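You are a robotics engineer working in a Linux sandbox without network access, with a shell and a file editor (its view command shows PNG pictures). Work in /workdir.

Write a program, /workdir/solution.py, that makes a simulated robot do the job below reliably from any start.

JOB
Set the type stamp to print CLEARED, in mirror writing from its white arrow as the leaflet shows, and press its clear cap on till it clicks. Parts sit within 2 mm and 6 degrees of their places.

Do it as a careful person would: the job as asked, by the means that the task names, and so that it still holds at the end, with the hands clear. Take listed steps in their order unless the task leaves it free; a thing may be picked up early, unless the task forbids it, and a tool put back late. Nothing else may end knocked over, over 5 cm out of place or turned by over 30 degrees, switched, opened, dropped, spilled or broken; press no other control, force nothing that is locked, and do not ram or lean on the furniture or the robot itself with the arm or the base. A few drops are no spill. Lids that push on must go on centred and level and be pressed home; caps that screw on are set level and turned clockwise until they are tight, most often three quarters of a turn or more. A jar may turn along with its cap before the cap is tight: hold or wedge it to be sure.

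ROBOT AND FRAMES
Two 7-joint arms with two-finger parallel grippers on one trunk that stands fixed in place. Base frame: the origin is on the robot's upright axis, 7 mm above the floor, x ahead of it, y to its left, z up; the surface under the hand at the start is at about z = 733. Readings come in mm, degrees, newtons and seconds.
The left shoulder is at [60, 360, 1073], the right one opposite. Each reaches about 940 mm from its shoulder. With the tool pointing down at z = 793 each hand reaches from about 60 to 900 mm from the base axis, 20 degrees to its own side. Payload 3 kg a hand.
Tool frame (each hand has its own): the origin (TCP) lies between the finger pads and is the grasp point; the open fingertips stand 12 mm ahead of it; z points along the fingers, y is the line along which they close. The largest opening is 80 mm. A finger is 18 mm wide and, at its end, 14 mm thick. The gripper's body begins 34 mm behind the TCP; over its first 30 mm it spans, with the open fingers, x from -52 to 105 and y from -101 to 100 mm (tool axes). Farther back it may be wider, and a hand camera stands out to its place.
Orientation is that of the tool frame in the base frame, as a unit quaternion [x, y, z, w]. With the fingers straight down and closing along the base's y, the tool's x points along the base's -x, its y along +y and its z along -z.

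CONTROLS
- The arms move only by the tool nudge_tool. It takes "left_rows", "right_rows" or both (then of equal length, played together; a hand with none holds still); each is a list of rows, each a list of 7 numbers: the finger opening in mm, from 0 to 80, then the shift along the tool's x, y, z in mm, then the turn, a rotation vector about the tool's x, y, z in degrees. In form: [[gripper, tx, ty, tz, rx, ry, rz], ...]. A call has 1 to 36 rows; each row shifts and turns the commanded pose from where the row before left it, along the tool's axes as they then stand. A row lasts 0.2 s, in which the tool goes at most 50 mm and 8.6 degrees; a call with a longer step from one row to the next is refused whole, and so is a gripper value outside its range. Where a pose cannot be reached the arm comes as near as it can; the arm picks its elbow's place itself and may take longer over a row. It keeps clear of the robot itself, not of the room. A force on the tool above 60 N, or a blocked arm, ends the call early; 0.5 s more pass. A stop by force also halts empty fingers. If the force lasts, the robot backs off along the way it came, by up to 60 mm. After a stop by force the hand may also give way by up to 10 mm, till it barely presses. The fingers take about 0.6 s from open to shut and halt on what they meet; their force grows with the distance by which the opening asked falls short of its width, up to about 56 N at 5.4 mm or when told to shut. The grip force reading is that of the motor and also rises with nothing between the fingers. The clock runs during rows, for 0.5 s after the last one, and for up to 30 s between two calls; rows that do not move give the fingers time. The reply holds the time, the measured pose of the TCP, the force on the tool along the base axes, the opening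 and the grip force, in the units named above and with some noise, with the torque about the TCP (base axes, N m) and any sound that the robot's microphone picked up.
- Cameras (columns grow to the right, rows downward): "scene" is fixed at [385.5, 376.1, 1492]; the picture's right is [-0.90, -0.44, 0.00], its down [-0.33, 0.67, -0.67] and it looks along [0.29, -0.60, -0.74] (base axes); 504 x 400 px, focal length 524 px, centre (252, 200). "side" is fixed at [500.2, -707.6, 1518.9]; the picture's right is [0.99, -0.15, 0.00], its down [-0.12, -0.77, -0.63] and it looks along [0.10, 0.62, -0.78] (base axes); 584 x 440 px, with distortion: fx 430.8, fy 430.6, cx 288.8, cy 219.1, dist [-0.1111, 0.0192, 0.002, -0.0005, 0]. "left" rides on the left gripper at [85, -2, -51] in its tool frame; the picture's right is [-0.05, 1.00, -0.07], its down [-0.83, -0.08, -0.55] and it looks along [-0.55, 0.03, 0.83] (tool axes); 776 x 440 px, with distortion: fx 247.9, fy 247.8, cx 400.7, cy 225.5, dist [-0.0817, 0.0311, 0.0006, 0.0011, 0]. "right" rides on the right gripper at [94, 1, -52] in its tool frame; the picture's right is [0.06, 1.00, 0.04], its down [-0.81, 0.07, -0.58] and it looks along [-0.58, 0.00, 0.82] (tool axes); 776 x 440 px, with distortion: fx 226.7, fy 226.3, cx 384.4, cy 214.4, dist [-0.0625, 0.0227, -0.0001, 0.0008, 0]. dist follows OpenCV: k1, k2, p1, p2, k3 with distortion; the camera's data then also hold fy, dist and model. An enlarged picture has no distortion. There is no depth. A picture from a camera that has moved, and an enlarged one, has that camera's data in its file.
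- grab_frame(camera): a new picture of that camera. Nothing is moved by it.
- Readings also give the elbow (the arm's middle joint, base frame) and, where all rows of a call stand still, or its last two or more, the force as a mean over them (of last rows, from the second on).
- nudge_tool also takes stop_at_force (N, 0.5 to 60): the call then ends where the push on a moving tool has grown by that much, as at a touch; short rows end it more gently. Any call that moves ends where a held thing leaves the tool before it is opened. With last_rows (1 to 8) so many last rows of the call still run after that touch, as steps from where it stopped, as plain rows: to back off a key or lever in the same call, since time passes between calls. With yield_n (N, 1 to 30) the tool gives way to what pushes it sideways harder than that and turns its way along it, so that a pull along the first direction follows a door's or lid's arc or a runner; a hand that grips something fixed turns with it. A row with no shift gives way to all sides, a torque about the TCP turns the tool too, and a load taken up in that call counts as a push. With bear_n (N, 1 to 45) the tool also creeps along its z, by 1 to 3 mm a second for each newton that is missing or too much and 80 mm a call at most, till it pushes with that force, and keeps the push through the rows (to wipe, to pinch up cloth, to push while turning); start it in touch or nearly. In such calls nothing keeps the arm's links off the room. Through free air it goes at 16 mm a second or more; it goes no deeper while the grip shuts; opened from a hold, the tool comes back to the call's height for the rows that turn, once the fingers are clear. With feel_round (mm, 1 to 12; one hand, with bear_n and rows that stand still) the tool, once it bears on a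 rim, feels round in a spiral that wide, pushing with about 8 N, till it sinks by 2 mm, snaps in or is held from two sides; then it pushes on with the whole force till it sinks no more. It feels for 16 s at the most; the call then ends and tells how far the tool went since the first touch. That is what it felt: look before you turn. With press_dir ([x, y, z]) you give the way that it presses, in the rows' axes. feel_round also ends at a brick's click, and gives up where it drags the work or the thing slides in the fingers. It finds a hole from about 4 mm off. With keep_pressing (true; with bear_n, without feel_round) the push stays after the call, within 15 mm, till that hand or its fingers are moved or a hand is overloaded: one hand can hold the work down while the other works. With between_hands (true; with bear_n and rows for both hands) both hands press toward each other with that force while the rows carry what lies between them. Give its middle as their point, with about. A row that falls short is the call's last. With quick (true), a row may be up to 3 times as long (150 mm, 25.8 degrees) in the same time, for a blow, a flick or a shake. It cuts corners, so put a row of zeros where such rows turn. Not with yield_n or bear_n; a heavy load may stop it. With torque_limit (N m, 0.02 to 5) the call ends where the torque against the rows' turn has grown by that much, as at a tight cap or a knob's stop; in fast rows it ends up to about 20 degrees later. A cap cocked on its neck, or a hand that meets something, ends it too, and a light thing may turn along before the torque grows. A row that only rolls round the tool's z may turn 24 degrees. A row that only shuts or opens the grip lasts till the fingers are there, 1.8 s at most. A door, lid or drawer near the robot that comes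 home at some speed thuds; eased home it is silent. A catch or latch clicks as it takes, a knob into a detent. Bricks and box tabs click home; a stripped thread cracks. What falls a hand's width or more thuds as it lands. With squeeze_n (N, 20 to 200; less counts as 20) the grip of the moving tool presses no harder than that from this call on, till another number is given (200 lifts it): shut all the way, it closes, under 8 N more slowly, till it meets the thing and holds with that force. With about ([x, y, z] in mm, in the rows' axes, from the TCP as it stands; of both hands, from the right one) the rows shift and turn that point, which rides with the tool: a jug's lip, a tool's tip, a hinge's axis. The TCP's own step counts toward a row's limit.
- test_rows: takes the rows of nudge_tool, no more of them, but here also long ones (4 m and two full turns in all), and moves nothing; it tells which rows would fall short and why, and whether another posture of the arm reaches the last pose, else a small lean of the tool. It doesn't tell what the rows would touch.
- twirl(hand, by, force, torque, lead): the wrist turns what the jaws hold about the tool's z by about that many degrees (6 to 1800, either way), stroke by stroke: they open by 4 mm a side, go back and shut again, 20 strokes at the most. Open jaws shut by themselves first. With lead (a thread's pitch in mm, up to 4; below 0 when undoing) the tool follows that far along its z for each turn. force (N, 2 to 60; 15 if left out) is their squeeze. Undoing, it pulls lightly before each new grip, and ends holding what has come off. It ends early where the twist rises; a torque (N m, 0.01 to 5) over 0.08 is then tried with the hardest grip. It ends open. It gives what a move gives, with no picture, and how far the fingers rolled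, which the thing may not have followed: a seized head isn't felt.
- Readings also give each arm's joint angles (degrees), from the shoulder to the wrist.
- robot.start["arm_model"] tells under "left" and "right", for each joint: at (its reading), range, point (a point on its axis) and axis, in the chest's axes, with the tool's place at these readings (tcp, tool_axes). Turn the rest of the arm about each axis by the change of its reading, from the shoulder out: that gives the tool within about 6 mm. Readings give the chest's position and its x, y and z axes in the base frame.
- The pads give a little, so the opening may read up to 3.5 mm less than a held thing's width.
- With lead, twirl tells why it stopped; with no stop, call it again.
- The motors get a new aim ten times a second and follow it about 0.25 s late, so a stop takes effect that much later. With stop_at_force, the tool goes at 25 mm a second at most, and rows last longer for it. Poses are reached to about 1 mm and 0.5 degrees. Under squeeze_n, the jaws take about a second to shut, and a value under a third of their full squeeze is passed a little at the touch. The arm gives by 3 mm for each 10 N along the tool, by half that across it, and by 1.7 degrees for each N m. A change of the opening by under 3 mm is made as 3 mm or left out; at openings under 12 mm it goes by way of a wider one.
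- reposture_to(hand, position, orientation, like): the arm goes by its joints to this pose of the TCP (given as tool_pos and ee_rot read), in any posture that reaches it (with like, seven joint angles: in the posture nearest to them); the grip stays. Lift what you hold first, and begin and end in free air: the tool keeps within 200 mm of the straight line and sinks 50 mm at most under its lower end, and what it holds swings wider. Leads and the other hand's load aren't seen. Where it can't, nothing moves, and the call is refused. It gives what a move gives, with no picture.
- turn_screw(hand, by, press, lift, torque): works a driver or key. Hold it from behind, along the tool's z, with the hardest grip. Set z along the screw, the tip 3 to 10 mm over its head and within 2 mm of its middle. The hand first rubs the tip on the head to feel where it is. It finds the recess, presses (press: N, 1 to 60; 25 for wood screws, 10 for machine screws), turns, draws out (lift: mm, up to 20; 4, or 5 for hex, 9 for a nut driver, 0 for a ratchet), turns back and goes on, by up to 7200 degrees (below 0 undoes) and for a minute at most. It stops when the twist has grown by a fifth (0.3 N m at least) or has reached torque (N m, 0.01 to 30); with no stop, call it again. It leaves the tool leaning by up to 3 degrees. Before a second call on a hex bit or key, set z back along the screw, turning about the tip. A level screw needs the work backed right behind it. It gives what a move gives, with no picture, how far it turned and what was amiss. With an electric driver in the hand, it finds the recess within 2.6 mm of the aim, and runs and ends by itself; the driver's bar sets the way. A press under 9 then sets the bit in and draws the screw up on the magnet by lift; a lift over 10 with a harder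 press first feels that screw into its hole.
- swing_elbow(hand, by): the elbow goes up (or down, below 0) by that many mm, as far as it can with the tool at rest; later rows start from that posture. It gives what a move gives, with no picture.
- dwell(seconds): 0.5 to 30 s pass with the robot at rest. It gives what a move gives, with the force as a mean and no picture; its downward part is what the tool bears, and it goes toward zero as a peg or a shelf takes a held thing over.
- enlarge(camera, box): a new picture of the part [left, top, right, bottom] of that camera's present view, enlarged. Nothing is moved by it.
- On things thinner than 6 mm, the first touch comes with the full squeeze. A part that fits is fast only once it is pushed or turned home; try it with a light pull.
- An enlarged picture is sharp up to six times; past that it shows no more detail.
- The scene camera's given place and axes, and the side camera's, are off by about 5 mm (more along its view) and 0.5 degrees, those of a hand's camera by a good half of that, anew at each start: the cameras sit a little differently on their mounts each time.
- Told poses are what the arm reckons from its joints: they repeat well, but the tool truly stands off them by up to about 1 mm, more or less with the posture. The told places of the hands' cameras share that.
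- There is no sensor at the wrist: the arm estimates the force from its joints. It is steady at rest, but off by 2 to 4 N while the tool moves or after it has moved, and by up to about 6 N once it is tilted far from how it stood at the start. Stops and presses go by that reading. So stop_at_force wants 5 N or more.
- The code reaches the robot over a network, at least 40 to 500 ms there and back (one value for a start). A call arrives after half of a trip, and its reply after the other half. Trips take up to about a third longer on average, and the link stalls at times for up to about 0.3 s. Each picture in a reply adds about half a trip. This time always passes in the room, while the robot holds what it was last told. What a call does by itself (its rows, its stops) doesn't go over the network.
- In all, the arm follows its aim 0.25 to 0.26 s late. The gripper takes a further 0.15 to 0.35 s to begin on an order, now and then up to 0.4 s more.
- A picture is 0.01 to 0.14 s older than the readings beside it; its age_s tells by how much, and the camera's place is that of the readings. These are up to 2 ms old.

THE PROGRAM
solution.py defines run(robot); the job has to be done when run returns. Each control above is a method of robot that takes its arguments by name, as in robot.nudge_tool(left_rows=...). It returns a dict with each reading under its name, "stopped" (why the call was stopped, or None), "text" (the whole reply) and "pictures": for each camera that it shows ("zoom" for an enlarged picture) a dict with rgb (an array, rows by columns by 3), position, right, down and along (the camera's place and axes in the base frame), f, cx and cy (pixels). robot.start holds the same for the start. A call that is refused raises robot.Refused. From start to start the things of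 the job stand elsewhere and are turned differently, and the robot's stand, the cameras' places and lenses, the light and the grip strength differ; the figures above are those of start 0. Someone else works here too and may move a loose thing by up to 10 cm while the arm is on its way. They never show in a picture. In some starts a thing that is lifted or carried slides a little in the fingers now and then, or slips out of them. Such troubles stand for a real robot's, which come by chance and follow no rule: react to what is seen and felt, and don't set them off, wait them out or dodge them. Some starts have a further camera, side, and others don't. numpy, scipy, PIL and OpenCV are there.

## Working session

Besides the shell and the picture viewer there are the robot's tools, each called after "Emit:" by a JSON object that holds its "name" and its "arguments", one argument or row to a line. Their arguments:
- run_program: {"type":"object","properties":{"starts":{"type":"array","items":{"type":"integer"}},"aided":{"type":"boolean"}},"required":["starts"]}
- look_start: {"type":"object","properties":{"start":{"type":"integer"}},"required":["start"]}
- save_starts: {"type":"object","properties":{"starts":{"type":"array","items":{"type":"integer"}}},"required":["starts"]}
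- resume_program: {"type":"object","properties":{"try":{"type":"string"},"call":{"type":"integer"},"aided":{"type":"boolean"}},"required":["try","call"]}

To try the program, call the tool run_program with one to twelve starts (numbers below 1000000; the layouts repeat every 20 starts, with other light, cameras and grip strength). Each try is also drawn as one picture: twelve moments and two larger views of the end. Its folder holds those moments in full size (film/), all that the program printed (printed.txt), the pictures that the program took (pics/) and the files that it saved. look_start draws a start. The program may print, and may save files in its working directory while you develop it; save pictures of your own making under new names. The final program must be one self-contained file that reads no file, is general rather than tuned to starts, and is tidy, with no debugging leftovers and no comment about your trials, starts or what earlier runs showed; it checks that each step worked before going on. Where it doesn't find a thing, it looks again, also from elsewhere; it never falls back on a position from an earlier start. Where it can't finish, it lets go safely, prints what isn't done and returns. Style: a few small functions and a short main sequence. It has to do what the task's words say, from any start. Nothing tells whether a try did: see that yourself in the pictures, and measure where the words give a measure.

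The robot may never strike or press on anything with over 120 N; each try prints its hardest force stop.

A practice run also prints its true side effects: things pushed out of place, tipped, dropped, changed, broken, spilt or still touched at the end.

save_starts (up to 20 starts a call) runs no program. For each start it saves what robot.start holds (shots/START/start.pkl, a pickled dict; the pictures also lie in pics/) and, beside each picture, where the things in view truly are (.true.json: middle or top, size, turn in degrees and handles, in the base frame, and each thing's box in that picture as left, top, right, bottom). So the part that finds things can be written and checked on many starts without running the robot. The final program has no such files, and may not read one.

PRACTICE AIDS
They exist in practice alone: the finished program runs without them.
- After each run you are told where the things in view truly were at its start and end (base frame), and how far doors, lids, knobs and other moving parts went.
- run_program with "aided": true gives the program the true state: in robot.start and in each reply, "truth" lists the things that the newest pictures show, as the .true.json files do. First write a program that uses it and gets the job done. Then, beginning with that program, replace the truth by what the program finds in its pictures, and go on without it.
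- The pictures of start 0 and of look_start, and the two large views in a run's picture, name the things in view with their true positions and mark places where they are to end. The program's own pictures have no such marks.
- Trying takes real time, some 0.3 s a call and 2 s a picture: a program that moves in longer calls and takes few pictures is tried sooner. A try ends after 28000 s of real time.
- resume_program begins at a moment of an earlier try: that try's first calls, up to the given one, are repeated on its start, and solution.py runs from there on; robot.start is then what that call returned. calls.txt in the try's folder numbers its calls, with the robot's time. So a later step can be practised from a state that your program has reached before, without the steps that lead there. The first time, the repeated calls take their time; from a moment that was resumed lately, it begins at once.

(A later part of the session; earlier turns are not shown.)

```bash
cd /workdir && cat src/a_core.py src/b_fit.py src/c_holder.py
```

```text
"""Sets the type stamp to CLEARED and presses its cap on.

Poses are 4 x 4 matrices in the base frame; lengths are in mm and angles in degrees.
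A part's frame sits in the middle of its top face. Part sizes are nominal: they are
multiplied by the kit's scale, which is measured on the holder.
"""
from contextlib import suppress
from dataclasses import dataclass, replace
from functools import cache
from itertools import product

import cv2
import numpy as np
from scipy import ndimage
from scipy.optimize import least_squares
from scipy.spatial.transform import Rotation

WORD = "CLEARED"
REACH, TOUCH, SQUEEZE, HARDEST_BEAR = 697.0, 7.0, 40.0, 45.0
UP = np.array([0.0, 0.0, 1.0])


class Setback(Exception):
    """A step did not work out; the scene has to be looked at afresh."""


@dataclass(eq=False)
class Part:
    """A box. For a fallen block it is the level box round it, and `face` is the block's pose in that box."""
    name: str
    pose: np.ndarray
    size: np.ndarray
    face: np.ndarray = None

    @property
    def fallen(self):
        return self.face is not None


# ---------------------------------------------------------------- geometry

def shift(x=0.0, y=0.0, z=0.0):
    pose = np.eye(4)
    pose[:3, 3] = x, y, z
    return pose


def turn(x=0.0, y=0.0, z=0.0):
    pose = np.eye(4)
    pose[:3, :3] = cv2.Rodrigues(np.radians([x, y, z], dtype=float))[0]
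    return pose


DOWN = turn(x=180)
inv, norm = np.linalg.inv, np.linalg.norm


def nudged(pose, step):
    return pose @ shift(*step[:3]) @ turn(*step[3:6])


def place(pose):
    return pose[:3, 3]


def apply(pose, points):
    return np.asarray(points, float) @ pose[:3, :3].T + place(pose)


def distance(pose, other):
    return norm(place(pose)[:2] - place(other)[:2])


def rotvec(pose):
    return Rotation.from_matrix(pose[:3, :3]).as_rotvec(degrees=True)


def bearing(vector):
    return np.degrees(np.arctan2(vector[1], vector[0]))


def wrap(angle):
    return (angle + 180) % 360 - 180


def yaw_of(pose):
    """The turn about the vertical that is left when a pose's lean is taken out."""
    return bearing([pose[0, 0] + pose[1, 1], pose[1, 0] - pose[0, 1]])


def level(point, yaw):
    return shift(*point) @ turn(z=yaw)


def grid(length, width, step):
    x, y = (np.arange(-(n // 2), n // 2 + 1) * step for n in (int(length / step), int(width / step)))
    return np.stack([*np.meshgrid(x, y), np.zeros((len(y), len(x)))], -1)


# ---------------------------------------------------------------- cameras and arms

class View:
    """An undistorted picture, with its camera corrected by a calibration."""

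    def __init__(self, picture, tool, correction):
        self.rgb = picture["rgb"].astype(np.float32)
        self.red = 100 * np.log((self.rgb[..., 0] + 6) / (self.rgb[..., 1] + 6))
        self.gold = self.rgb @ np.float32([0.3, 0.7, -0.7])
        self.tint = -4 * self.red
        self.f, self.centre = picture["f"], np.array([picture["cx"], picture["cy"]]) - 0.5
        self.told = np.eye(4)
        self.told[:3] = np.transpose([picture[k] for k in ("right", "down", "along", "position")])
        self.tool = tool
        self.correct(correction)

    def correct(self, correction):
        self.camera = nudged(self.told, correction)
        self.eye, self.inverse = place(self.camera), inv(self.camera)

    def project(self, points):
        local = apply(self.inverse, points)
        return self.centre + self.f * local[..., :2] / np.maximum(local[..., 2:], 1.0)

    def hit(self, pixel, height):
        ray = self.camera[:3, :3] @ np.append((pixel - self.centre) / self.f, 1)
        return self.eye + ray * (height - self.eye[2]) / min(ray[2], -1e-3)

    def slide(self, pose, height):
        """A pose moved along the line of sight to a height."""
        return shift(*self.hit(self.project(place(pose)), height) - place(pose)) @ pose

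    def shows(self, points):
        pixels = self.project(points)
        return ((pixels > 0) & (pixels < self.rgb.shape[1::-1])).all()

    def faces(self, plane):
        eye = apply(inv(plane), self.eye)
        return eye[2] > 0.25 * norm(eye)

    def sample(self, image, points, outside=0.0):
        return read_pixels(image, self.project(points), outside)


def read_pixels(image, pixels, outside=0.0):
    flat = pixels.reshape(-1, pixels.shape[-2], 2).astype(np.float32)
    values = cv2.remap(image, flat, None, cv2.INTER_LINEAR, borderValue=(outside,) * 3)
    return values.reshape(pixels.shape[:-1] + image.shape[2:])


def blur(image, sigma):
    return cv2.GaussianBlur(np.float32(image), (0, 0), sigma)


class Arm:
    def __init__(self, robot, name):
        self.robot, self.name, self.reading = robot, name, robot.start
        self.side = 1 if name == "left" else -1
        self.shoulder = np.add(robot.start["chest position"], robot.start["arm_model"][name]["point"][0])
        self.aim, self.jaws, self.clicked = self.tool, 80.0, False
        self.correction = np.zeros(6)
        self.lens = View(robot.start["pictures"][name], self.tool, self.correction)

    @property
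    def tool(self):
        pose = shift(*self.reading[self.name + "_tool_pos"])
        pose[:3, :3] = Rotation.from_quat(self.reading[self.name + "_ee_rot"]).as_matrix()
        return pose

    @property
    def opening(self):
        return self.reading[self.name + "_opening"]

    @property
    def swivel(self):
        return abs(self.reading[self.name + "_joint angles"][2])

    def wrist(self, pose):
        """About the last joint's angle at a pose, and the yaw unwound to go with it."""
        straight = 180 + bearing(place(pose) - self.shoulder)
        angle = wrap(self.side * (yaw_of(pose @ DOWN) - straight) + 45) - 45
        return angle, straight + self.side * angle

    def stretch(self, pose):
        """How far the wrist is from the shoulder at a pose."""
        x, y, z = apply(inv(pose), self.shoulder)
        return np.hypot(np.hypot(x, y) - 88, z + 207)

    def play(self, poses, **options):
        """Leads the tool through poses, one row each; tells whether it was stopped."""
        for first in range(0, len(poses), 36):
            rows = []
            for pose in poses[first:first + 36]:
                step = inv(self.aim) @ pose
                rows.append([float(v) for v in (self.jaws, *place(step), *rotvec(step))])
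                self.aim = pose
            self.reading = self.robot.nudge_tool(**{self.name + "_rows": rows}, **options)
            self.clicked |= "snap" in str(self.reading.get("heard"))
            lag = inv(self.tool) @ self.aim
            if self.reading["stopped"] or norm(place(lag)) > 1.5 or norm(rotvec(lag)) > 1:
                self.aim = self.tool
            if self.reading["stopped"]:
                return True
        return False

    def path(self, start, goal, stride):
        """Poses on a straight line, turning the way round that the wrist allows."""
        yaws = [self.wrist(pose)[1] for pose in (start, goal)]
        ends = np.array([[*place(pose), yaw, *rotvec(turn(z=-yaw) @ pose @ DOWN)]
                         for pose, yaw in zip((start, goal), yaws)])
        way = ends[1] - ends[0]
        count = int(max(norm(way[:3]) / stride, (abs(way[3]) + norm(way[4:])) / 8.4)) + 1
        return [level(q[:3], q[3]) @ turn(*q[4:]) @ DOWN for q in np.linspace(*ends, count + 1)[1:]]

    def go(self, *goals, stride=35.0, **options):
        poses = [self.aim]
        for goal in goals:
            poses += self.path(poses[-1], goal, stride)
        return self.play(poses[1:] + poses[-1:], **options)

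    def sink(self, height, stride=1.2, force=TOUCH):
        """Goes straight down to a height; tells whether the tool met something first."""
        return self.go(shift(z=height - self.tool[2, 3]) @ self.aim, stride=stride, stop_at_force=force)

    def bear(self, force, wiggle=0.0):
        circles = [shift(wiggle * np.cos(angle), wiggle * np.sin(angle)) @ self.aim for angle in range(14)]
        self.play(circles + [self.aim], bear_n=force, press_dir=(-self.aim[2, :3]).tolist())

    def rise(self, by):
        self.go(shift(z=by) @ self.aim, stride=10)

    def line_up(self, goal):
        """Sinks by up to 5 mm in small steps, until the tool, which sticks and slips, is right over a goal."""
        for gain in (0.8, 0.6, 0.6, 0.6, 0.6):
            miss, twist = apply(goal, 25 * UP) - apply(self.tool, 25 * UP), rotvec(inv(self.tool) @ goal)
            if norm(miss[:2]) < 0.33 and abs(twist).max() < 0.45:
                return
            pivot = self.aim @ shift(z=25) @ turn(*gain * twist) @ shift(z=-25)
            self.play([shift(*gain * miss[:2], -1) @ pivot])

    def set_jaws(self, opening, **options):
        self.jaws = opening
        self.play([self.aim], **options)

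    def park(self):
        """Takes the hand out of the way, and brings the elbow back up if it has swung aside."""
        rest = level([380, 430 * self.side, 1020], 180) @ DOWN
        if norm(place(rest) - place(self.aim)) > 20:
            self.go(shift(z=max(0, 900 - self.aim[2, 3])) @ self.aim, rest, stride=45)
        if self.swivel > 12:
            with suppress(self.robot.Refused):
                self.reading = self.robot.reposture_to(
                    hand=self.name, position=place(rest).tolist(), orientation=[0, 1, 0, 0],
                    like=[12 * self.side, -38, 0, 161, 0, 57, 12 * self.side])
                self.aim = self.tool

    def look(self, points, most=6.0):
        """A picture from the hand's camera, enlarged on the given points."""
        pixels = self.lens.project(apply(self.lens.tool @ inv(self.tool), points)).reshape(-1, 2)
        full = np.array(self.lens.rgb.shape[1::-1], float)
        low, high = np.clip(pixels.min(0), 0, full), np.clip(pixels.max(0), 0, full)
        size = full * max(1 / most, *((high - low) / full))
        corner = np.clip((low + high - size) / 2, 0, full - size)
        reply = self.robot.enlarge(camera=self.name, box=[float(v) for v in (*corner, *(corner + size))])
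        return View(reply["pictures"]["zoom"], self.tool, self.correction)


def around(pose, length, width, depth=0.0):
    """The corners of a box that hangs from a pose."""
    return apply(pose, [[x * length / 2, y * width / 2, -z * depth]
                        for x in (-1, 1) for y in (-1, 1) for z in (0, 1)])


# ---------------------------------------------------------------- fitting shapes to pictures

def outline(corners, longest=8.0):
    """Short edges along a polygon's sides, keeping off its corners."""
    edges = []
    for a, b in zip(corners, np.roll(corners, -1, 0)):
        length = norm(b - a)
        stops = a + np.outer(np.linspace(1.2, length - 1.2, int(length / longest) + 2), (b - a) / length)
        edges += zip(stops, stops[1:])
    return np.array(edges)


def rectangle(length, width, x=0.0, z=0.0):
    return np.array([[x + i * length / 2, j * width / 2, z] for i, j in ((-1, -1), (1, -1), (1, 1), (-1, 1))])


def unhidden(edges, eye, boxes):
    """Which edges can be seen past the boxes, each given as its top's pose and its size."""
    seen = np.ones(len(edges), bool)
    for top, size in boxes:
        inverse = inv(top @ shift(z=-size[2] / 2))
        start = apply(inverse, eye)
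        ray = apply(inverse, edges) - start + 1e-9
        cuts = np.array([(sign * np.array(size) / 2 - start) / ray for sign in (-1, 1)])
        seen &= (cuts.min(0).max(-1) > np.minimum(cuts.max(0).min(-1), 1)).all(1)
    return seen


def seek_edges(view, image, edges, reach):
    """Seeks edges within `reach` mm of where they are expected.

    A one-channel image has to rise to an edge's right; in colour, any change counts.
    Gives a function for how far edges lie from what was found, and how many are in view.
    """
    ends = view.project(edges)
    zoom = view.f / norm(edges.mean(1) - view.eye, axis=1)
    along = ends[:, 1] - ends[:, 0]
    across = along[:, ::-1] * [-1, 1] / (norm(along, axis=1)[:, None] + 1e-9)
    span = max(2.0, reach * np.median(zoom))
    steps = np.arange(-int(2 * span) - 3, int(2 * span) + 4) / 2
    spine = ends[:, :1] + np.linspace(0, 1, 15)[:, None] * along[:, None]
    strips = spine[:, :, None] + steps[:, None] * across[:, None, None]
    in_view = ((strips > 0) & (strips < np.array(image.shape[1::-1]) - 1)).all((1, 2, 3))
    slope = 2 * ndimage.gaussian_filter1d(read_pixels(image, strips).mean(1), 1.6, axis=1, order=1)
    slope = norm(slope, axis=-1) if image.ndim == 3 else slope
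    peaks = slope * (slope >= ndimage.maximum_filter1d(slope, 3, axis=1))
    best = (peaks * np.exp(-0.7 * (steps / span) ** 2))[:, 3:-3].argmax(1) + 3
    before, peak, after = (slope[np.arange(len(best)), best + k] for k in (-1, 0, 1))
    offset = steps[best] + np.clip((before - after) / (before - 2 * peak + after - 1e-9), -1, 1) / 4
    spots = ends.mean(1) + across * offset[:, None]
    found = in_view & (peak > 0.8) & (peak >= np.maximum(before, after))

    def misses(moved):
        return (((view.project(moved).mean(1) - spots) * across).sum(1) / zoom)[found]
    return misses, in_view.sum()


def fit(expect, slack, reaches, start=None):
    """Finds the numbers, each about `slack` from zero, at which the expected edges match.

    expect(numbers) lists (view, image, edges). Also gives the share of edges that match.
    """
    slack = np.array(slack, float)
    free = slack > 0
    numbers = np.zeros(len(slack)) if start is None else np.array(start, float)

    def misfit(scaled):
        numbers[free] = scaled * slack[free]
        return np.concatenate([misses(edges) for (misses, _), (_, _, edges) in zip(sought, expect(numbers))])

    def cost(scaled):
        miss = misfit(scaled) / tolerance
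        return np.append(miss / (1 + miss ** 2) ** 0.375, scaled)

    for reach in reaches:
        sought = [seek_edges(*entry, reach) for entry in expect(numbers)]
        tolerance = max(0.12, reach / 5)
        left = misfit(least_squares(cost, numbers[free] / slack[free], method="lm", ftol=1e-4).x)
    return numbers, (abs(left) < 0.35).sum() / max(8, sum(count for _, count in sought))


def align(pose, sights, slack, reaches=(3.0, 1.5, 0.7)):
    """Refines a pose from (view, image, edges in the part's frame); gives it and the matching share."""
    sights = [sight for sight in sights if len(sight[2])]
    if not sights:
        return pose, 0.0

    def expect(step):
        moved = nudged(pose, step)
        return [(view, image, apply(moved, edges)) for view, image, edges in sights]
    step, share = fit(expect, slack, reaches)
    return nudged(pose, step), share


def best_of(matches):
    return max(matches, key=lambda match: match[1])


# ---------------------------------------------------------------- the holder and the cameras' errors

HOLDER = np.array([152.0, 44.0, 29.0])
PAD = (9.0, 9.3, 9.8)
FRAME, SOCKET, PITCH, DEPTH, ARROW = (122.0, 24.05), (14.45, 18.4), 17.0, 9.0, 70.5


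def ladder(filled=0):
    """The edges of the brass frame's top: its outside and its empty sockets."""
    sockets = [outline(rectangle(*SOCKET, (3 - k) * PITCH)) for k in range(filled, 7)]
    return np.concatenate([outline(rectangle(*FRAME)[::-1])] + sockets)


def spot_ladder(view, centre, span, yaws=range(0, 180, 3), scales=np.arange(0.88, 1.16, 0.04)):
    """The likeliest places of the empty frame round a point, as (score, pose, scale)."""
    def detail(image):
        return blur(image, 0.8) - blur(image, 4)

    x, y = np.moveaxis(grid(144, 34, 1.0)[..., :2], -1, 0)
    patterns = [detail((abs(x) < FRAME[0] * k / 2) & (abs(y) < FRAME[1] * k / 2)
                       & ((np.cos(2 * np.pi * x / k / PITCH) < -0.85) | (abs(y) > SOCKET[1] * k / 2)))
                for k in scales]
    hits, image = [], view.gold
    for yaw in yaws:
        points = apply(level(centre, yaw), grid(span + 144, span + 34, 1.0))
        plan = detail(view.sample(image, points))
        energy = np.sqrt(x.size * (cv2.blur(plan ** 2, x.shape[::-1]) + 9))[17:-17, 72:-72]
        for scale, pattern in zip(scales, patterns):
            scores = cv2.matchTemplate(plan, pattern / norm(pattern), cv2.TM_CCORR) / energy
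            row, column = np.unravel_index(scores.argmax(), scores.shape)
            hits.append((scores.max(), level(points[row + 17, column + 72], yaw), scale))
    return sorted(hits, key=lambda hit: -hit[0])


def toward_arrow(views, pose, scale):
    """The holder's pose with its x axis pointing to the end that bears the white arrow."""
    def whiteness(end):
        patch = apply(end @ shift(ARROW * scale, 0, -DEPTH * scale), grid(2, 2, 1.0))
        return max(view.sample(view.rgb[..., 2], patch).mean() for view in views)
    return max(pose, pose @ turn(z=180), key=whiteness)


def pad_edges(opening):
    """Where the dark pads end, on the side of the fingers that faces the camera."""
    outer = opening / 2 + PAD[1]
    sides = [[[PAD[0], outer, z - 4], [PAD[0], outer, z]] for z in (0, 4, 8)]
    tips = [[[PAD[0], outer - y, PAD[2]], [PAD[0], outer - y - 2, PAD[2]]] for y in (1, 3, 5)]
    edges = np.array(sides + tips)
    return np.concatenate([edges, edges[:, ::-1] * [1, -1, 1]])


def sight_ladder(view, guess, scale):
    """The pose at which the empty frame fits one close picture, and the share of edges that match."""
    tries = []
    for _, pose, size in spot_ladder(view, place(guess), 60, yaw_of(guess) + np.arange(-3, 4, 1.5),
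                                     scale * np.arange(0.86, 1.15, 0.02))[:4]:
        pose[:3, 3] = view.eye + (place(pose) - view.eye) * scale / size
        tries.append(align(pose, [(view, view.gold, ladder() * scale)], [5, 5, 5, 0.5, 0.5, 3], (2, 1, 0.5)))
    return best_of(tries)


def calibrate(fingers, opening, views, guess, scale):
    """Solves for the camera's correction, the holder's pose and the kit's scale together."""
    def expect_pads(correction):
        for view in (fingers, *views):
            view.correct(correction)
        return [(fingers, lightness, pads)]

    def misses(numbers):
        expect_pads(numbers[:6])
        edges = apply(level(numbers[6:9], numbers[9]), frame * numbers[10])
        return [miss(edges) for miss in sought] + [2 * pad_misses(pads), numbers[3:6]]

    frame, pads = ladder(), apply(fingers.tool, pad_edges(opening))
    lightness = 60 * np.log(fingers.rgb[..., 1] + 10)
    correction, share = fit(expect_pads, [5, 5, 8, 0.3, 0.3, 0.3], (13, 6, 3, 1.5, 0.5))
    pad_misses, _ = seek_edges(*expect_pads(correction)[0], 0.5)
    sighted = [(view, *sight_ladder(view, guess, scale)) for view in views]
    sought = [seek_edges(view, view.gold, apply(pose, frame * scale), 0.5)[0]
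              for view, pose, matching in sighted if matching > 0.7]
    while share > 0.8 and len(sought) >= 3:
        numbers = [*correction, *place(guess), yaw_of(guess), scale]
        for loss in ("linear", "soft_l1"):
            numbers = least_squares(lambda n: np.concatenate(misses(n)), numbers, loss=loss, f_scale=0.3).x
        *errors, pad_error, _ = [np.percentile(abs(miss), 80) for miss in misses(numbers)]
        if max(errors) < 0.8 and pad_error < 1.2:
            return numbers[:6], toward_arrow(views, level(numbers[6:9], numbers[9]), numbers[10]), numbers[10]
        del sought[np.argmax(errors)]
    raise Setback("the pictures of the fingers and the holder do not agree")
```

```bash
cd /workdir && cat src/d_letters.py src/e_cap.py src/f_bench.py
```

```text
# ---------------------------------------------------------------- the letter blocks

BLOCK = np.array([14.0, 18.0, 24.0])
RELIEF, WOOD_TOP, STROKE = 1.2, 2.4, 0.93
PATCH = grid(20, 20, 0.5)
LEANS = [turn(z=yaw) @ turn(y=tilt) for tilt, step in ((0, 360), (25, 45), (50, 24), (70, 20), (90, 10))
         for yaw in range(0, 360, step)]


def arc(x, y, rx, ry, first=90, last=270):
    angles = np.radians(np.linspace(first, last, 16))
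    return list(zip(x + rx * np.cos(angles), y + ry * np.sin(angles)))


MIRRORED = {
    "C": [arc(-0.64, 0, 4.09, 5.5, -133, 133)],
    "L": [[(3.2, 5.5), (3.2, -5.5), (-3.2, -5.5)]],
    "E": [[(-3.1, 5.5), (3.1, 5.5), (3.1, -5.5), (-3.1, -5.5)], [(3.1, 0), (-2.05, 0)]],
    "A": [[(-3.9, -5.5), (0, 5.5), (3.9, -5.5)], [(-2.6, -2), (2.6, -2)]],
    "R": [[(3.2, -5.5), (3.2, 5.5), *arc(0, 2.63, 3.0, 2.87), (3.2, -0.25)], [(0.2, -0.25), (-3.2, -5.5)]],
    "D": [[(3.35, -5.5), (3.35, 5.5), *arc(2.3, 0, 5.7, 5.5), (3.35, -5.5)]],
    "P": [[(3.2, -5.5), (3.2, 5.5), *arc(0, 2.45, 3.2, 3.05), (3.2, -0.6)]],
    "B": [[(3.2, 0.35), *arc(0, -2.58, 3.2, 2.92), (3.2, -5.5), (3.2, 5.5), *arc(0.2, 2.93, 2.8, 2.57)]],
}


@cache
def glyph(letter):
    """A letter's face drawn at 20 pixels a mm, its centroid, and edges with the ink on their right."""
    ink = np.zeros((481, 481), np.uint8)
    strokes = [np.int32(np.round(np.array(stroke) * 20 + 240)) for stroke in MIRRORED[letter]]
    cv2.polylines(ink, strokes, False, 1, round(40 * STROKE))
    rims = [(rim[::24, 0] - 240) / 20 for rim in cv2.findContours(ink, cv2.RETR_LIST, cv2.CHAIN_APPROX_NONE)[0]]
    edges = np.concatenate([np.stack([rim[:-1], rim[1:]], 1) for rim in rims])
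    centroid = (np.argwhere(ink).mean(0)[::-1] - 240) / 20
    straight = norm(edges[:, 1] - edges[:, 0], axis=1) > 1.1
    return blur(ink, 8), np.append(centroid, 0), np.pad(edges[straight], ((0, 0), (0, 0), (0, 1)))


@cache
def templates():
    """Every letter at every turn, round its centroid."""
    names = [(letter, yaw) for letter in MIRRORED for yaw in range(0, 360, 4)]
    faces = [read_pixels(glyph(letter)[0], apply(level(glyph(letter)[1], -yaw), PATCH)[..., :2] * 20 + 240)
             for letter, yaw in names]
    return names, np.array([standardised(face) for face in faces])


def standardised(values):
    values = values.ravel() - values.mean()
    return values / (norm(values) + 1e-9)


def red_blobs(view):
    """Patches of red ink, cut out at several strengths, as their middle and their pixels' label."""
    red = blur(view.red, 0.7)
    for strength in (14, 22, 32, 44, 58, 75):
        count, labels, stats, middles = cv2.connectedComponentsWithStats(np.uint8(red > strength))
        for k in range(1, count):
            if stats[k, cv2.CC_STAT_AREA] > 30:
                yield middles[k], stats[k, 2:4].max(), labels, k


def read_face(view, ink, plane, scale):
    """Reads ink whose centroid lies at a plane's origin; gives (score, letter, the block's pose)."""
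    names, faces = templates()
    patch = apply(plane, PATCH * scale)
    inked = view.sample(ink, patch)
    scores = faces @ standardised(blur(inked, 0.7))
    letter, yaw = names[scores.argmax()]
    blue, beside = view.sample(view.rgb, patch)[..., 2], (inked < 0.1) * blur(inked, 2)
    on_plate = (blue * beside).sum() * inked.sum() > 1.3 * (blue * inked).sum() * beside.sum()
    return scores.max() * on_plate, letter, plane @ turn(z=yaw) @ shift(*(UP * RELIEF / 2 - glyph(letter)[1]) * scale)


def readings(views, height, scale, leans):
    """All red patches, taken to be at a height, read on planes of these leans; the best reading first."""
    found = []
    for view in views:
        for middle, extent, labels, label in red_blobs(view):
            spot = shift(*view.hit(middle, height - RELIEF / 2))
            if 6 < extent * apply(view.inverse, place(spot))[2] / view.f < 26 and view.shows(around(spot, 17, 17)):
                ink = np.float32(labels == label)
                found += [read_face(view, ink, spot @ lean, scale) for lean in leans if view.faces(spot @ lean)]
    return sorted(found, key=lambda reading: -reading[0])


def read_letters(views, height, scale):
    """The upright blocks in some pictures, taken to have their tops at a height."""
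    blocks = []
    for score, letter, pose in readings(views, height, scale, [turn()]):
        if score > 0.85 and all(distance(pose, other.pose) > 11 for other in blocks):
            blocks.append(Part(letter, pose, BLOCK * scale))
    return blocks


def boxed(letter, face, scale):
    """A fallen block, in a box whose x axis points the way that the letter faces."""
    across = face[:3, abs(face[2, :2]).argmin()]
    frame = level(place(face), bearing(across) + np.copysign(90, np.cross(across, face[:3, 2])[2]))
    corners = apply(inv(frame), around(face, *BLOCK * scale))
    low, high = corners.min(0), corners.max(0)
    pose = frame @ shift(*(low + high)[:2] / 2, high[2])
    return Part(letter, pose, high - low, inv(pose) @ face)


def letter_edges(letter, eye):
    """The outline of a raised letter as it shows from a place in its own frame."""
    edges = glyph(letter)[2].copy()
    facing = np.cross(edges[:, 1] - edges[:, 0], eye - edges[:, 0])[:, 2] > 0
    edges[facing, :, 2] = -RELIEF
    return edges


def side_edges(size, top, eye):
    """The borders of those sides of a box that face the eye."""
    rim, edges = rectangle(*size[:2]), np.zeros((0, 2, 3))
    for a, b in zip(rim, np.roll(rim, -1, 0)):
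        if np.cross(b - a, eye - a)[2] < -0.2 * norm(b - a) * norm(eye - a):
            side = np.array([a - UP * top, b - UP * top, b - UP * size[2], a - UP * size[2]])
            edges = np.concatenate([edges, outline(side, 3.0)])
    return edges[edges[:, :, 2].max(1) < -top - 0.1]


def block_sights(view, letter, pose, scale, hiding=()):
    eye = apply(inv(pose), view.eye) / scale
    ink = letter_edges(letter, eye)[:None if view.faces(pose) else 0]
    return [(view, image, scale * edges[unhidden(apply(pose, edges * scale), view.eye, hiding)])
            for image, edges in ((view.red, ink), (view.rgb, side_edges(BLOCK, WOOD_TOP, eye)))]


# ---------------------------------------------------------------- the leaflet and the cap

LEAFLET_WIDTH, LEAFLET_LEAN = 420, 0.5
CAP = np.array([126.8, 28.8, 28.4])


def spot_leaflet(view, near):
    """The middle of the leaflet's foot, a long pale edge beyond a point of the table; x points behind it."""
    paleness, hits = np.log((view.rgb[..., 2] + 6) / (view.rgb[..., 0] + 6)), []
    for yaw in np.arange(-35, 35, 0.7):
        points = apply(level(near, yaw) @ shift(130), grid(260, 1200, 2.0))
        plan = cv2.blur(view.sample(paleness, points, outside=9.0), (3, 5))
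        rising = (plan[:, 5:] - plan[:, :-5] > 0.03) & (plan[:, 5:] < 0.5)
        cover = cv2.blur(np.float32(rising), (3, LEAFLET_WIDTH // 2), borderType=cv2.BORDER_CONSTANT)
        scores = cover - 0.002 * np.arange(cover.shape[1])
        row, column = np.unravel_index(scores.argmax(), scores.shape)
        hits.append((scores.max(), cover[row, column], level(points[row, column + 2], yaw)))
    _, cover, foot = max(hits, key=lambda hit: hit[0])
    if cover < 0.7:
        raise Setback("the leaflet was not found")
    return foot


def spot_cap(view, centre, span, scale, leaflet):
    """The likeliest place of the cap's smooth, tinted top round a point, as (score, pose)."""
    x, y = np.round(CAP[:2] * scale / 3).astype(int)
    hits, image = [], blur(view.tint, 0.7)
    for yaw in range(0, 180, 2):
        points = apply(level(centre, yaw), grid(span + 140, span + 40, 1.5))
        plan = blur(view.sample(image, points, outside=np.nan), 0.8)
        slopes = np.clip(np.nan_to_num(np.gradient(plan)) / 4, -1, 1)
        sides = [np.roll(cv2.dilate(cv2.blur(sign * slopes[axis], strip), np.ones((3, 3))), sign * offset, axis)
                 for axis, offset, strip in ((0, y, (2 * x, 1)), (1, x, (1, 2 * y))) for sign in (1, -1)]
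        rough = cv2.blur(abs(slopes).max(0), (2 * x - 8, 2 * y - 8))
        scores = ((np.min(sides, 0) + sides[0] + sides[1]) / 3 - rough / 2) * (apply(inv(leaflet), points)[..., 0] < -25)
        hits.append((scores.max(), level(points[np.unravel_index(scores.argmax(), scores.shape)], yaw)))
    return max(hits, key=lambda hit: hit[0])


def cap_sights(view, pose, scale, hiding=()):
    """The outline of the cap's top, and the foot of an end that faces the camera."""
    eye = apply(inv(pose), view.eye) / scale
    foot = outline(rectangle(*CAP[:2], z=-CAP[2])[::-1], 3.0)
    facing = (foot[:, :, 0] * np.sign(eye[0]) > CAP[0] / 2 - 0.1).all(1) & (abs(eye[0]) > CAP[0] / 2 + 10)
    edges = np.concatenate([outline(rectangle(*CAP[:2])[::-1], 6.0), foot[facing]]) * scale
    return [(view, view.tint, edges[unhidden(apply(pose, edges), view.eye, hiding)])]


# ---------------------------------------------------------------- keeping track of the work

TRAY_FLOOR, CRUISE = 4.0, 88.0
HAND = np.array([[x, side * y, -34] for x, y in ((-52, 30), (-26, 102), (26, 102), (110, 20)) for side in (-1, 1)])


class Bench:
    """The arms and all that has been seen. Seats 0 to 6 are the sockets, seat 7 is the cap's."""

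    def __init__(self, robot):
        self.arms = [Arm(robot, "right"), Arm(robot, "left")]
        self.arm = self.arms[1]
        self.holder = self.leaflet = self.load = self.grip = None
        self.scale, self.filled, self.setbacks, self.loose, self.haunts = 1.0, 0, 0, [], []

    @property
    def table(self):
        return self.holder[2, 3] - HOLDER[2] * self.scale

    def seat(self, k):
        x, height = ((3 - k) * PITCH, BLOCK[2]) if k < len(WORD) else (0, CAP[2])
        return shift(x * self.scale, 0, (height - DEPTH) * self.scale)

    def beside_holder(self, behind, left):
        return level([*place(self.holder)[:2], self.table], yaw_of(self.leaflet)) @ shift(behind, left)

    def neighbours(self, part=None):
        """All else that is known to stand about: loose parts, set letters and the holder's body and frame."""
        body = Part("body", self.holder @ shift(z=-DEPTH * self.scale), (HOLDER - UP * DEPTH) * self.scale)
        frame = Part("frame", self.holder, np.append(FRAME, DEPTH) * self.scale)
        letters = [Part(WORD[k], self.holder @ self.seat(k), BLOCK * self.scale) for k in range(self.filled)]
        return [other for other in self.loose if other is not part] + letters + [body, frame]

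    def intrusion(self, tool):
        """How far the hand and its load reach into the room that the leaflet needs."""
        points = np.concatenate([HAND, around(self.grip, *self.load.size)]) if self.load else HAND
        x, y, z = apply(inv(self.leaflet) @ tool, points).T
        return max(0, np.minimum(x - LEAFLET_LEAN * z + 8, 3 * (LEAFLET_WIDTH / 2 + 35 - abs(y))).max())

    def allows(self, arm, tool, leeway=0):
        return max(arm.stretch(tool) - REACH, abs(arm.wrist(tool)[0] + 45) - 155, self.intrusion(tool)) <= leeway

    def use(self, arm):
        if arm is not self.arm:
            self.arm.park()
        self.arm = arm

    def travel(self, arm, goal):
        """Takes a hand to a pose in free air, over the parts and round the leaflet."""
        self.use(arm)
        start = shift(z=max(0, self.table + CRUISE - arm.aim[2, 3])) @ arm.aim
        way = [shift(*-self.leaflet[:3, 0] * self.intrusion(pose)) @ pose
               for pose in arm.path(start, goal, 25 if self.load else 40)]
        if arm.go(*arm.path(arm.aim, start, 12 if self.load else 30), start, *way, stride=48):
            raise Setback("the hand was stopped on its way")

    def travel_askew(self, arm, goal):
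        """Travels to a pose, but ends turned well away: a second picture tells distance from height."""
        angle = arm.wrist(goal)[0]
        poses = [goal @ turn(z=-arm.side * by) for by in (80, -80, 50, -50, 25, -25) if abs(angle + by + 45) < 135]
        self.travel(arm, next((pose for pose in poses if self.allows(arm, pose)), goal))

    def hover(self, target, height, yaw=180, ahead=60, tilt=0, arm=None):
        """Brings a camera over a pose, or as near as it can safely get; gives the arm."""
        def remoteness(arm):
            return norm(place(target) - arm.shoulder) - 100 * (arm is self.arm)
        arm = arm or (self.arm if self.load else min(self.arms, key=remoteness))
        tool = level([*place(target)[:2], self.table + height], yaw) @ shift(-ahead) @ DOWN @ turn(y=tilt)
        while arm.stretch(tool) > REACH - 30 or self.intrusion(shift(15) @ tool):
            tool[:2, 3] += (arm.shoulder - place(tool))[:2] / 150
        self.travel(arm, tool)
        return arm

    def obstacles(self, view):
        """The hand, as boxes that hide things from its camera."""
        upright, half = view.tool @ DOWN, self.arm.opening / 2
        boxes = [(upright @ shift(z=70), (70, 200, 40))]
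        for side in (-1, 1):
            boxes += [(upright @ shift(0, side * (half + 7), 34), (19, 17, 46)),
                      (upright @ shift(0, side * (half + 20), 34), (22, 30, 28))]
        return boxes


def take_bearings(bench, arm):
    """Finds the holder and the leaflet, and calibrates one hand's camera on the holder."""
    bench.use(arm)
    arm.jaws = 80.0
    for x, y in ((600, 120), (620, 0), (520, 250), (480, 0)):
        arm.go(level([x, y * arm.side, 1060], 180) @ DOWN)
        overview = arm.look(around(shift(x + 100, 0, 750), 500, 800))
        score, guess, scale = spot_ladder(overview, [x + 60, 0, 768], 560)[0]
        if score > 0.55:
            break
    else:
        raise Setback("the holder was not found")
    if bench.holder is None or distance(bench.holder, guess) > 15:
        bench.holder, bench.scale = guess, scale
    bench.leaflet = spot_leaflet(overview, [*place(guess)[:2], bench.table])
    bench.hover(bench.beside_holder(-230, 0), CRUISE, ahead=0, arm=arm)
    fingers, views = arm.look(around(arm.tool, 50, 150)), []
    for stance in ((140, 180, 60, 0), (110, 130, 20, 0), (130, 180, 90, 20), (110, 230, 20, 0), (120, 180, 20, -15)):
        views.append(bench.hover(bench.holder, *stance, arm=arm).look(around(bench.holder, 180, 70)))
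    arm.correction, bench.holder, bench.scale = calibrate(fingers, arm.opening, views, bench.holder, bench.scale)
    overview.correct(arm.correction)
    bench.leaflet = spot_leaflet(overview, [*place(guess)[:2], bench.table])


def holder_sights(bench, view, pose):
    """What a picture shows of the frame and of the letters already in it."""
    scale, hiding = bench.scale, bench.obstacles(view)
    if bench.load and bench.load.name != "cap":
        hiding.append((view.tool @ bench.grip, bench.load.size + 1))
    blocks = [(pose @ bench.seat(k), BLOCK * scale + 1) for k in range(bench.filled)]
    letters = [apply(bench.seat(k), block_sights(view, WORD[k], top, scale, hiding)[0][2][::3])
               for k, (top, _) in enumerate(blocks)]
    frame = ladder(bench.filled) * scale
    return [(view, view.gold, frame[unhidden(apply(pose, frame), view.eye, hiding + blocks)]),
            (view, view.red, np.concatenate(letters + [frame[:0]]))]


def match_holder(bench, views, pose):
    sights = [sight for view in views for sight in holder_sights(bench, view, pose)]
    return align(pose, sights, [3, 3, 1, 0, 0, 2])


def track_holder(bench, earlier=None):
    """Measures the holder from where the hand is; gives the picture if it is still about there."""
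    view = bench.arm.look(around(bench.holder, 140, 50))
    pose, share = match_holder(bench, [view], bench.holder)
    log('   holder', '%.2f' % share, place(inv(bench.holder) @ pose), '%.2f' % yaw_of(inv(bench.holder) @ pose))  #DEV
    if share < 0.5:
        return None
    bench.holder = match_holder(bench, [earlier, view], pose)[0] if earlier else pose
    if earlier: log('   holder2', place(inv(pose) @ bench.holder), '%.2f' % yaw_of(inv(pose) @ bench.holder))  #DEV
    return view


def find_holder(bench):
    """Looks for the holder afresh: by its letters, or while it is empty by its frame."""
    for yaw, height in ((180, 200), (140, 170), (220, 170), (180, 280)):
        view = bench.hover(bench.holder, height, yaw, -20).look(around(bench.beside_holder(0, 0), 330, 330))
        if bench.filled:
            blocks = read_letters([view], (bench.holder @ bench.seat(0))[2, 3], bench.scale)
            guesses = [block.pose @ turn(z=yaw) @ inv(bench.seat(k)) for block in blocks
                       for k in range(bench.filled) if WORD[k] == block.name for yaw in (-3, 0, 3)]
        else:
            _, pose, _ = spot_ladder(view, place(bench.holder), 260, range(0, 180, 2), [bench.scale])[0]
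            guesses = [toward_arrow([view], pose, bench.scale)]
        pose, share = best_of(match_holder(bench, [view], pose) for pose in guesses + [bench.holder])
        log('   refind', '%.2f' % share, place(pose), yaw_of(pose))  #DEV
        if share > 0.55:
            bench.holder = pose
            return
    raise Setback("the holder was not found")


def loose_blocks(bench, views, height):
    return [block for block in read_letters(views, height, bench.scale)
            if (inv(bench.leaflet) @ block.pose)[0, 3] < -10
            and (abs(place(inv(bench.holder) @ block.pose)[:2]) > HOLDER[:2] / 2 + 5).any()]


def find_blocks(bench, spot):
    """The blocks that stand upright round a spot."""
    tops = spot @ shift(z=BLOCK[2] * bench.scale)
    arm = bench.hover(spot, 200, ahead=0)
    views = [arm.look(around(tops @ shift(x, y), 175, 175)) for x, y in product((-70, 70), repeat=2)]
    return loose_blocks(bench, views, tops[2, 3])


def find_fallen(bench, spot):
    """Looks at a spot from all sides for the next letter's block, which may lie any way up on anything."""
    arm, views = bench.hover(spot, 130), []
    arm.jaws = 80.0
    for angle in (90, 25, -40, -105, -170):
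        yaw = 180 + bearing(place(spot) - arm.shoulder) + arm.side * angle
        bench.hover(spot, 100, yaw, -75, arm=arm)
        views.append(arm.look(around(spot @ turn(z=yaw) @ shift(15, 0, 15), 200, 170)))
    return spot_fallen(bench, WORD[bench.filled], views)


def spot_fallen(bench, letter, views):
    """Reads the letter in any one picture; three of the pictures must then show its block."""
    def match(pose, views, slack=(12, 12, 12, 8, 8, 8)):
        sights = [sight for view in views if view.shows(around(pose, *BLOCK))
                  for sight in block_sights(view, letter, pose, bench.scale, hiding + bench.obstacles(view))]
        pose, share = align(pose, sights, slack)
        return pose, share * min(1, sum(len(edges) for _, _, edges in sights) / 24 / len(views))

    def new(pose, view):
        return (inv(bench.leaflet) @ pose)[0, 3] < 0 and all(
            distance(view.slide(pose, other.pose[2, 3]), other.pose) > 6
            for other in bench.neighbours() if other.name in MIRRORED)

    hiding, guesses = [(other.pose @ shift(z=-1), other.size - 2) for other in bench.neighbours()], []
    for view, height in product(views, (10, 30, 50)):
        poses = [pose for score, name, pose in readings([view], bench.table + height, bench.scale, LEANS)
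                 if score > 0.7 and name == letter and new(pose, view)]
        guesses += [(*match(pose, [view]), view) for pose in poses[:12]]
    for guess, share, view in sorted(guesses, key=lambda guess: -guess[1])[:8]:
        if share > 0.65:
            pose, _ = best_of(match(view.slide(guess, bench.table + height), views, (3, 3, 3, 2, 2, 2))
                              for height in range(4, 66, 2))
            pose, _ = match(pose, views)
            shares = sorted(match(pose, [view], [1] * 6)[1] for view in views)
            log('   fallen %.2f %.2f' % (share, shares[-3]), np.array(shares), place(pose) - UP * bench.table, pose[:3, 2])  #DEV
            if shares[-3] > 0.63 and shares[-1] > 0.75:
                return [boxed(letter, pose, bench.scale)]
    return []


def find_cap(bench, spot):
    """The cap, if it is near a spot; it may lie on something, or lean on it."""
    top = spot @ shift(z=CAP[2] * bench.scale)
    wide = bench.hover(spot, 200, ahead=0).look(around(top, 300, 360))
    score, guess = max((spot_cap(wide, place(top) + lift * UP, 300, bench.scale, bench.leaflet)
                        for lift in (0, 18, 38)[:1 + 2 * bool(bench.haunts)]), key=lambda hit: hit[0])
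    views = [bench.hover(guess, 130, yaw, 40).look(around(guess, 180, 90)) for yaw in (145, 215) if score > 0.4]
    best, most = [], 0.6
    for pitch, lift in product((0, -8, 8, -18, 18, -28, 28), range(0, 44, 7)):
        pose = wide.slide(guess, top[2, 3] + lift) @ turn(y=pitch)
        sights = [sight for view in views for sight in cap_sights(view, pose, bench.scale)]
        pose, share = align(pose, sights, [4, 4, 2, 0.5, 2, 3], (5, 3, 1.5, 0.7))
        if share > most:
            log('   cap', '%.2f %.2f' % (score, share), pitch, lift, place(pose), rotvec(pose))  #DEV
            best, most = [Part("cap", pose, CAP * bench.scale)], share
        if share > 0.8:
            break
    return best


def locate(bench, name):
    """The loose parts of a name; missing ones are sought where they were last, then all round the holder."""
    def known():
        return [part for part in bench.loose if part.name == name]

    side, finders = (-1, [find_cap]) if name == "cap" else (1, [find_blocks, find_fallen])
    rolled = [shift(*place(spot)) @ turn(z=yaw) @ shift(120) for spot in bench.haunts[:1] for yaw in range(30, 360, 60)]
    round_holder = [bench.beside_holder(behind, side * left) for behind in (0, -170) for left in (190, 0, 380, -190)]
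    for finder, spot in [*product(finders, bench.haunts), *product(finders[1:], rolled), *product(finders, round_holder)]:
        if len(known()) < max(1, WORD[bench.filled:].count(name)):
            found = finder(bench, shift(*place(spot)[:2], bench.table + TRAY_FLOOR))
            log('   search', name, finder.__name__, place(spot), ''.join(part.name for part in found))  #DEV
            bench.loose = found + [part for part in bench.loose
                                   if all(distance(part.pose, other.pose) > 12 for other in found)]
    if not known():
        raise Setback("it was not found")
    return known()
```

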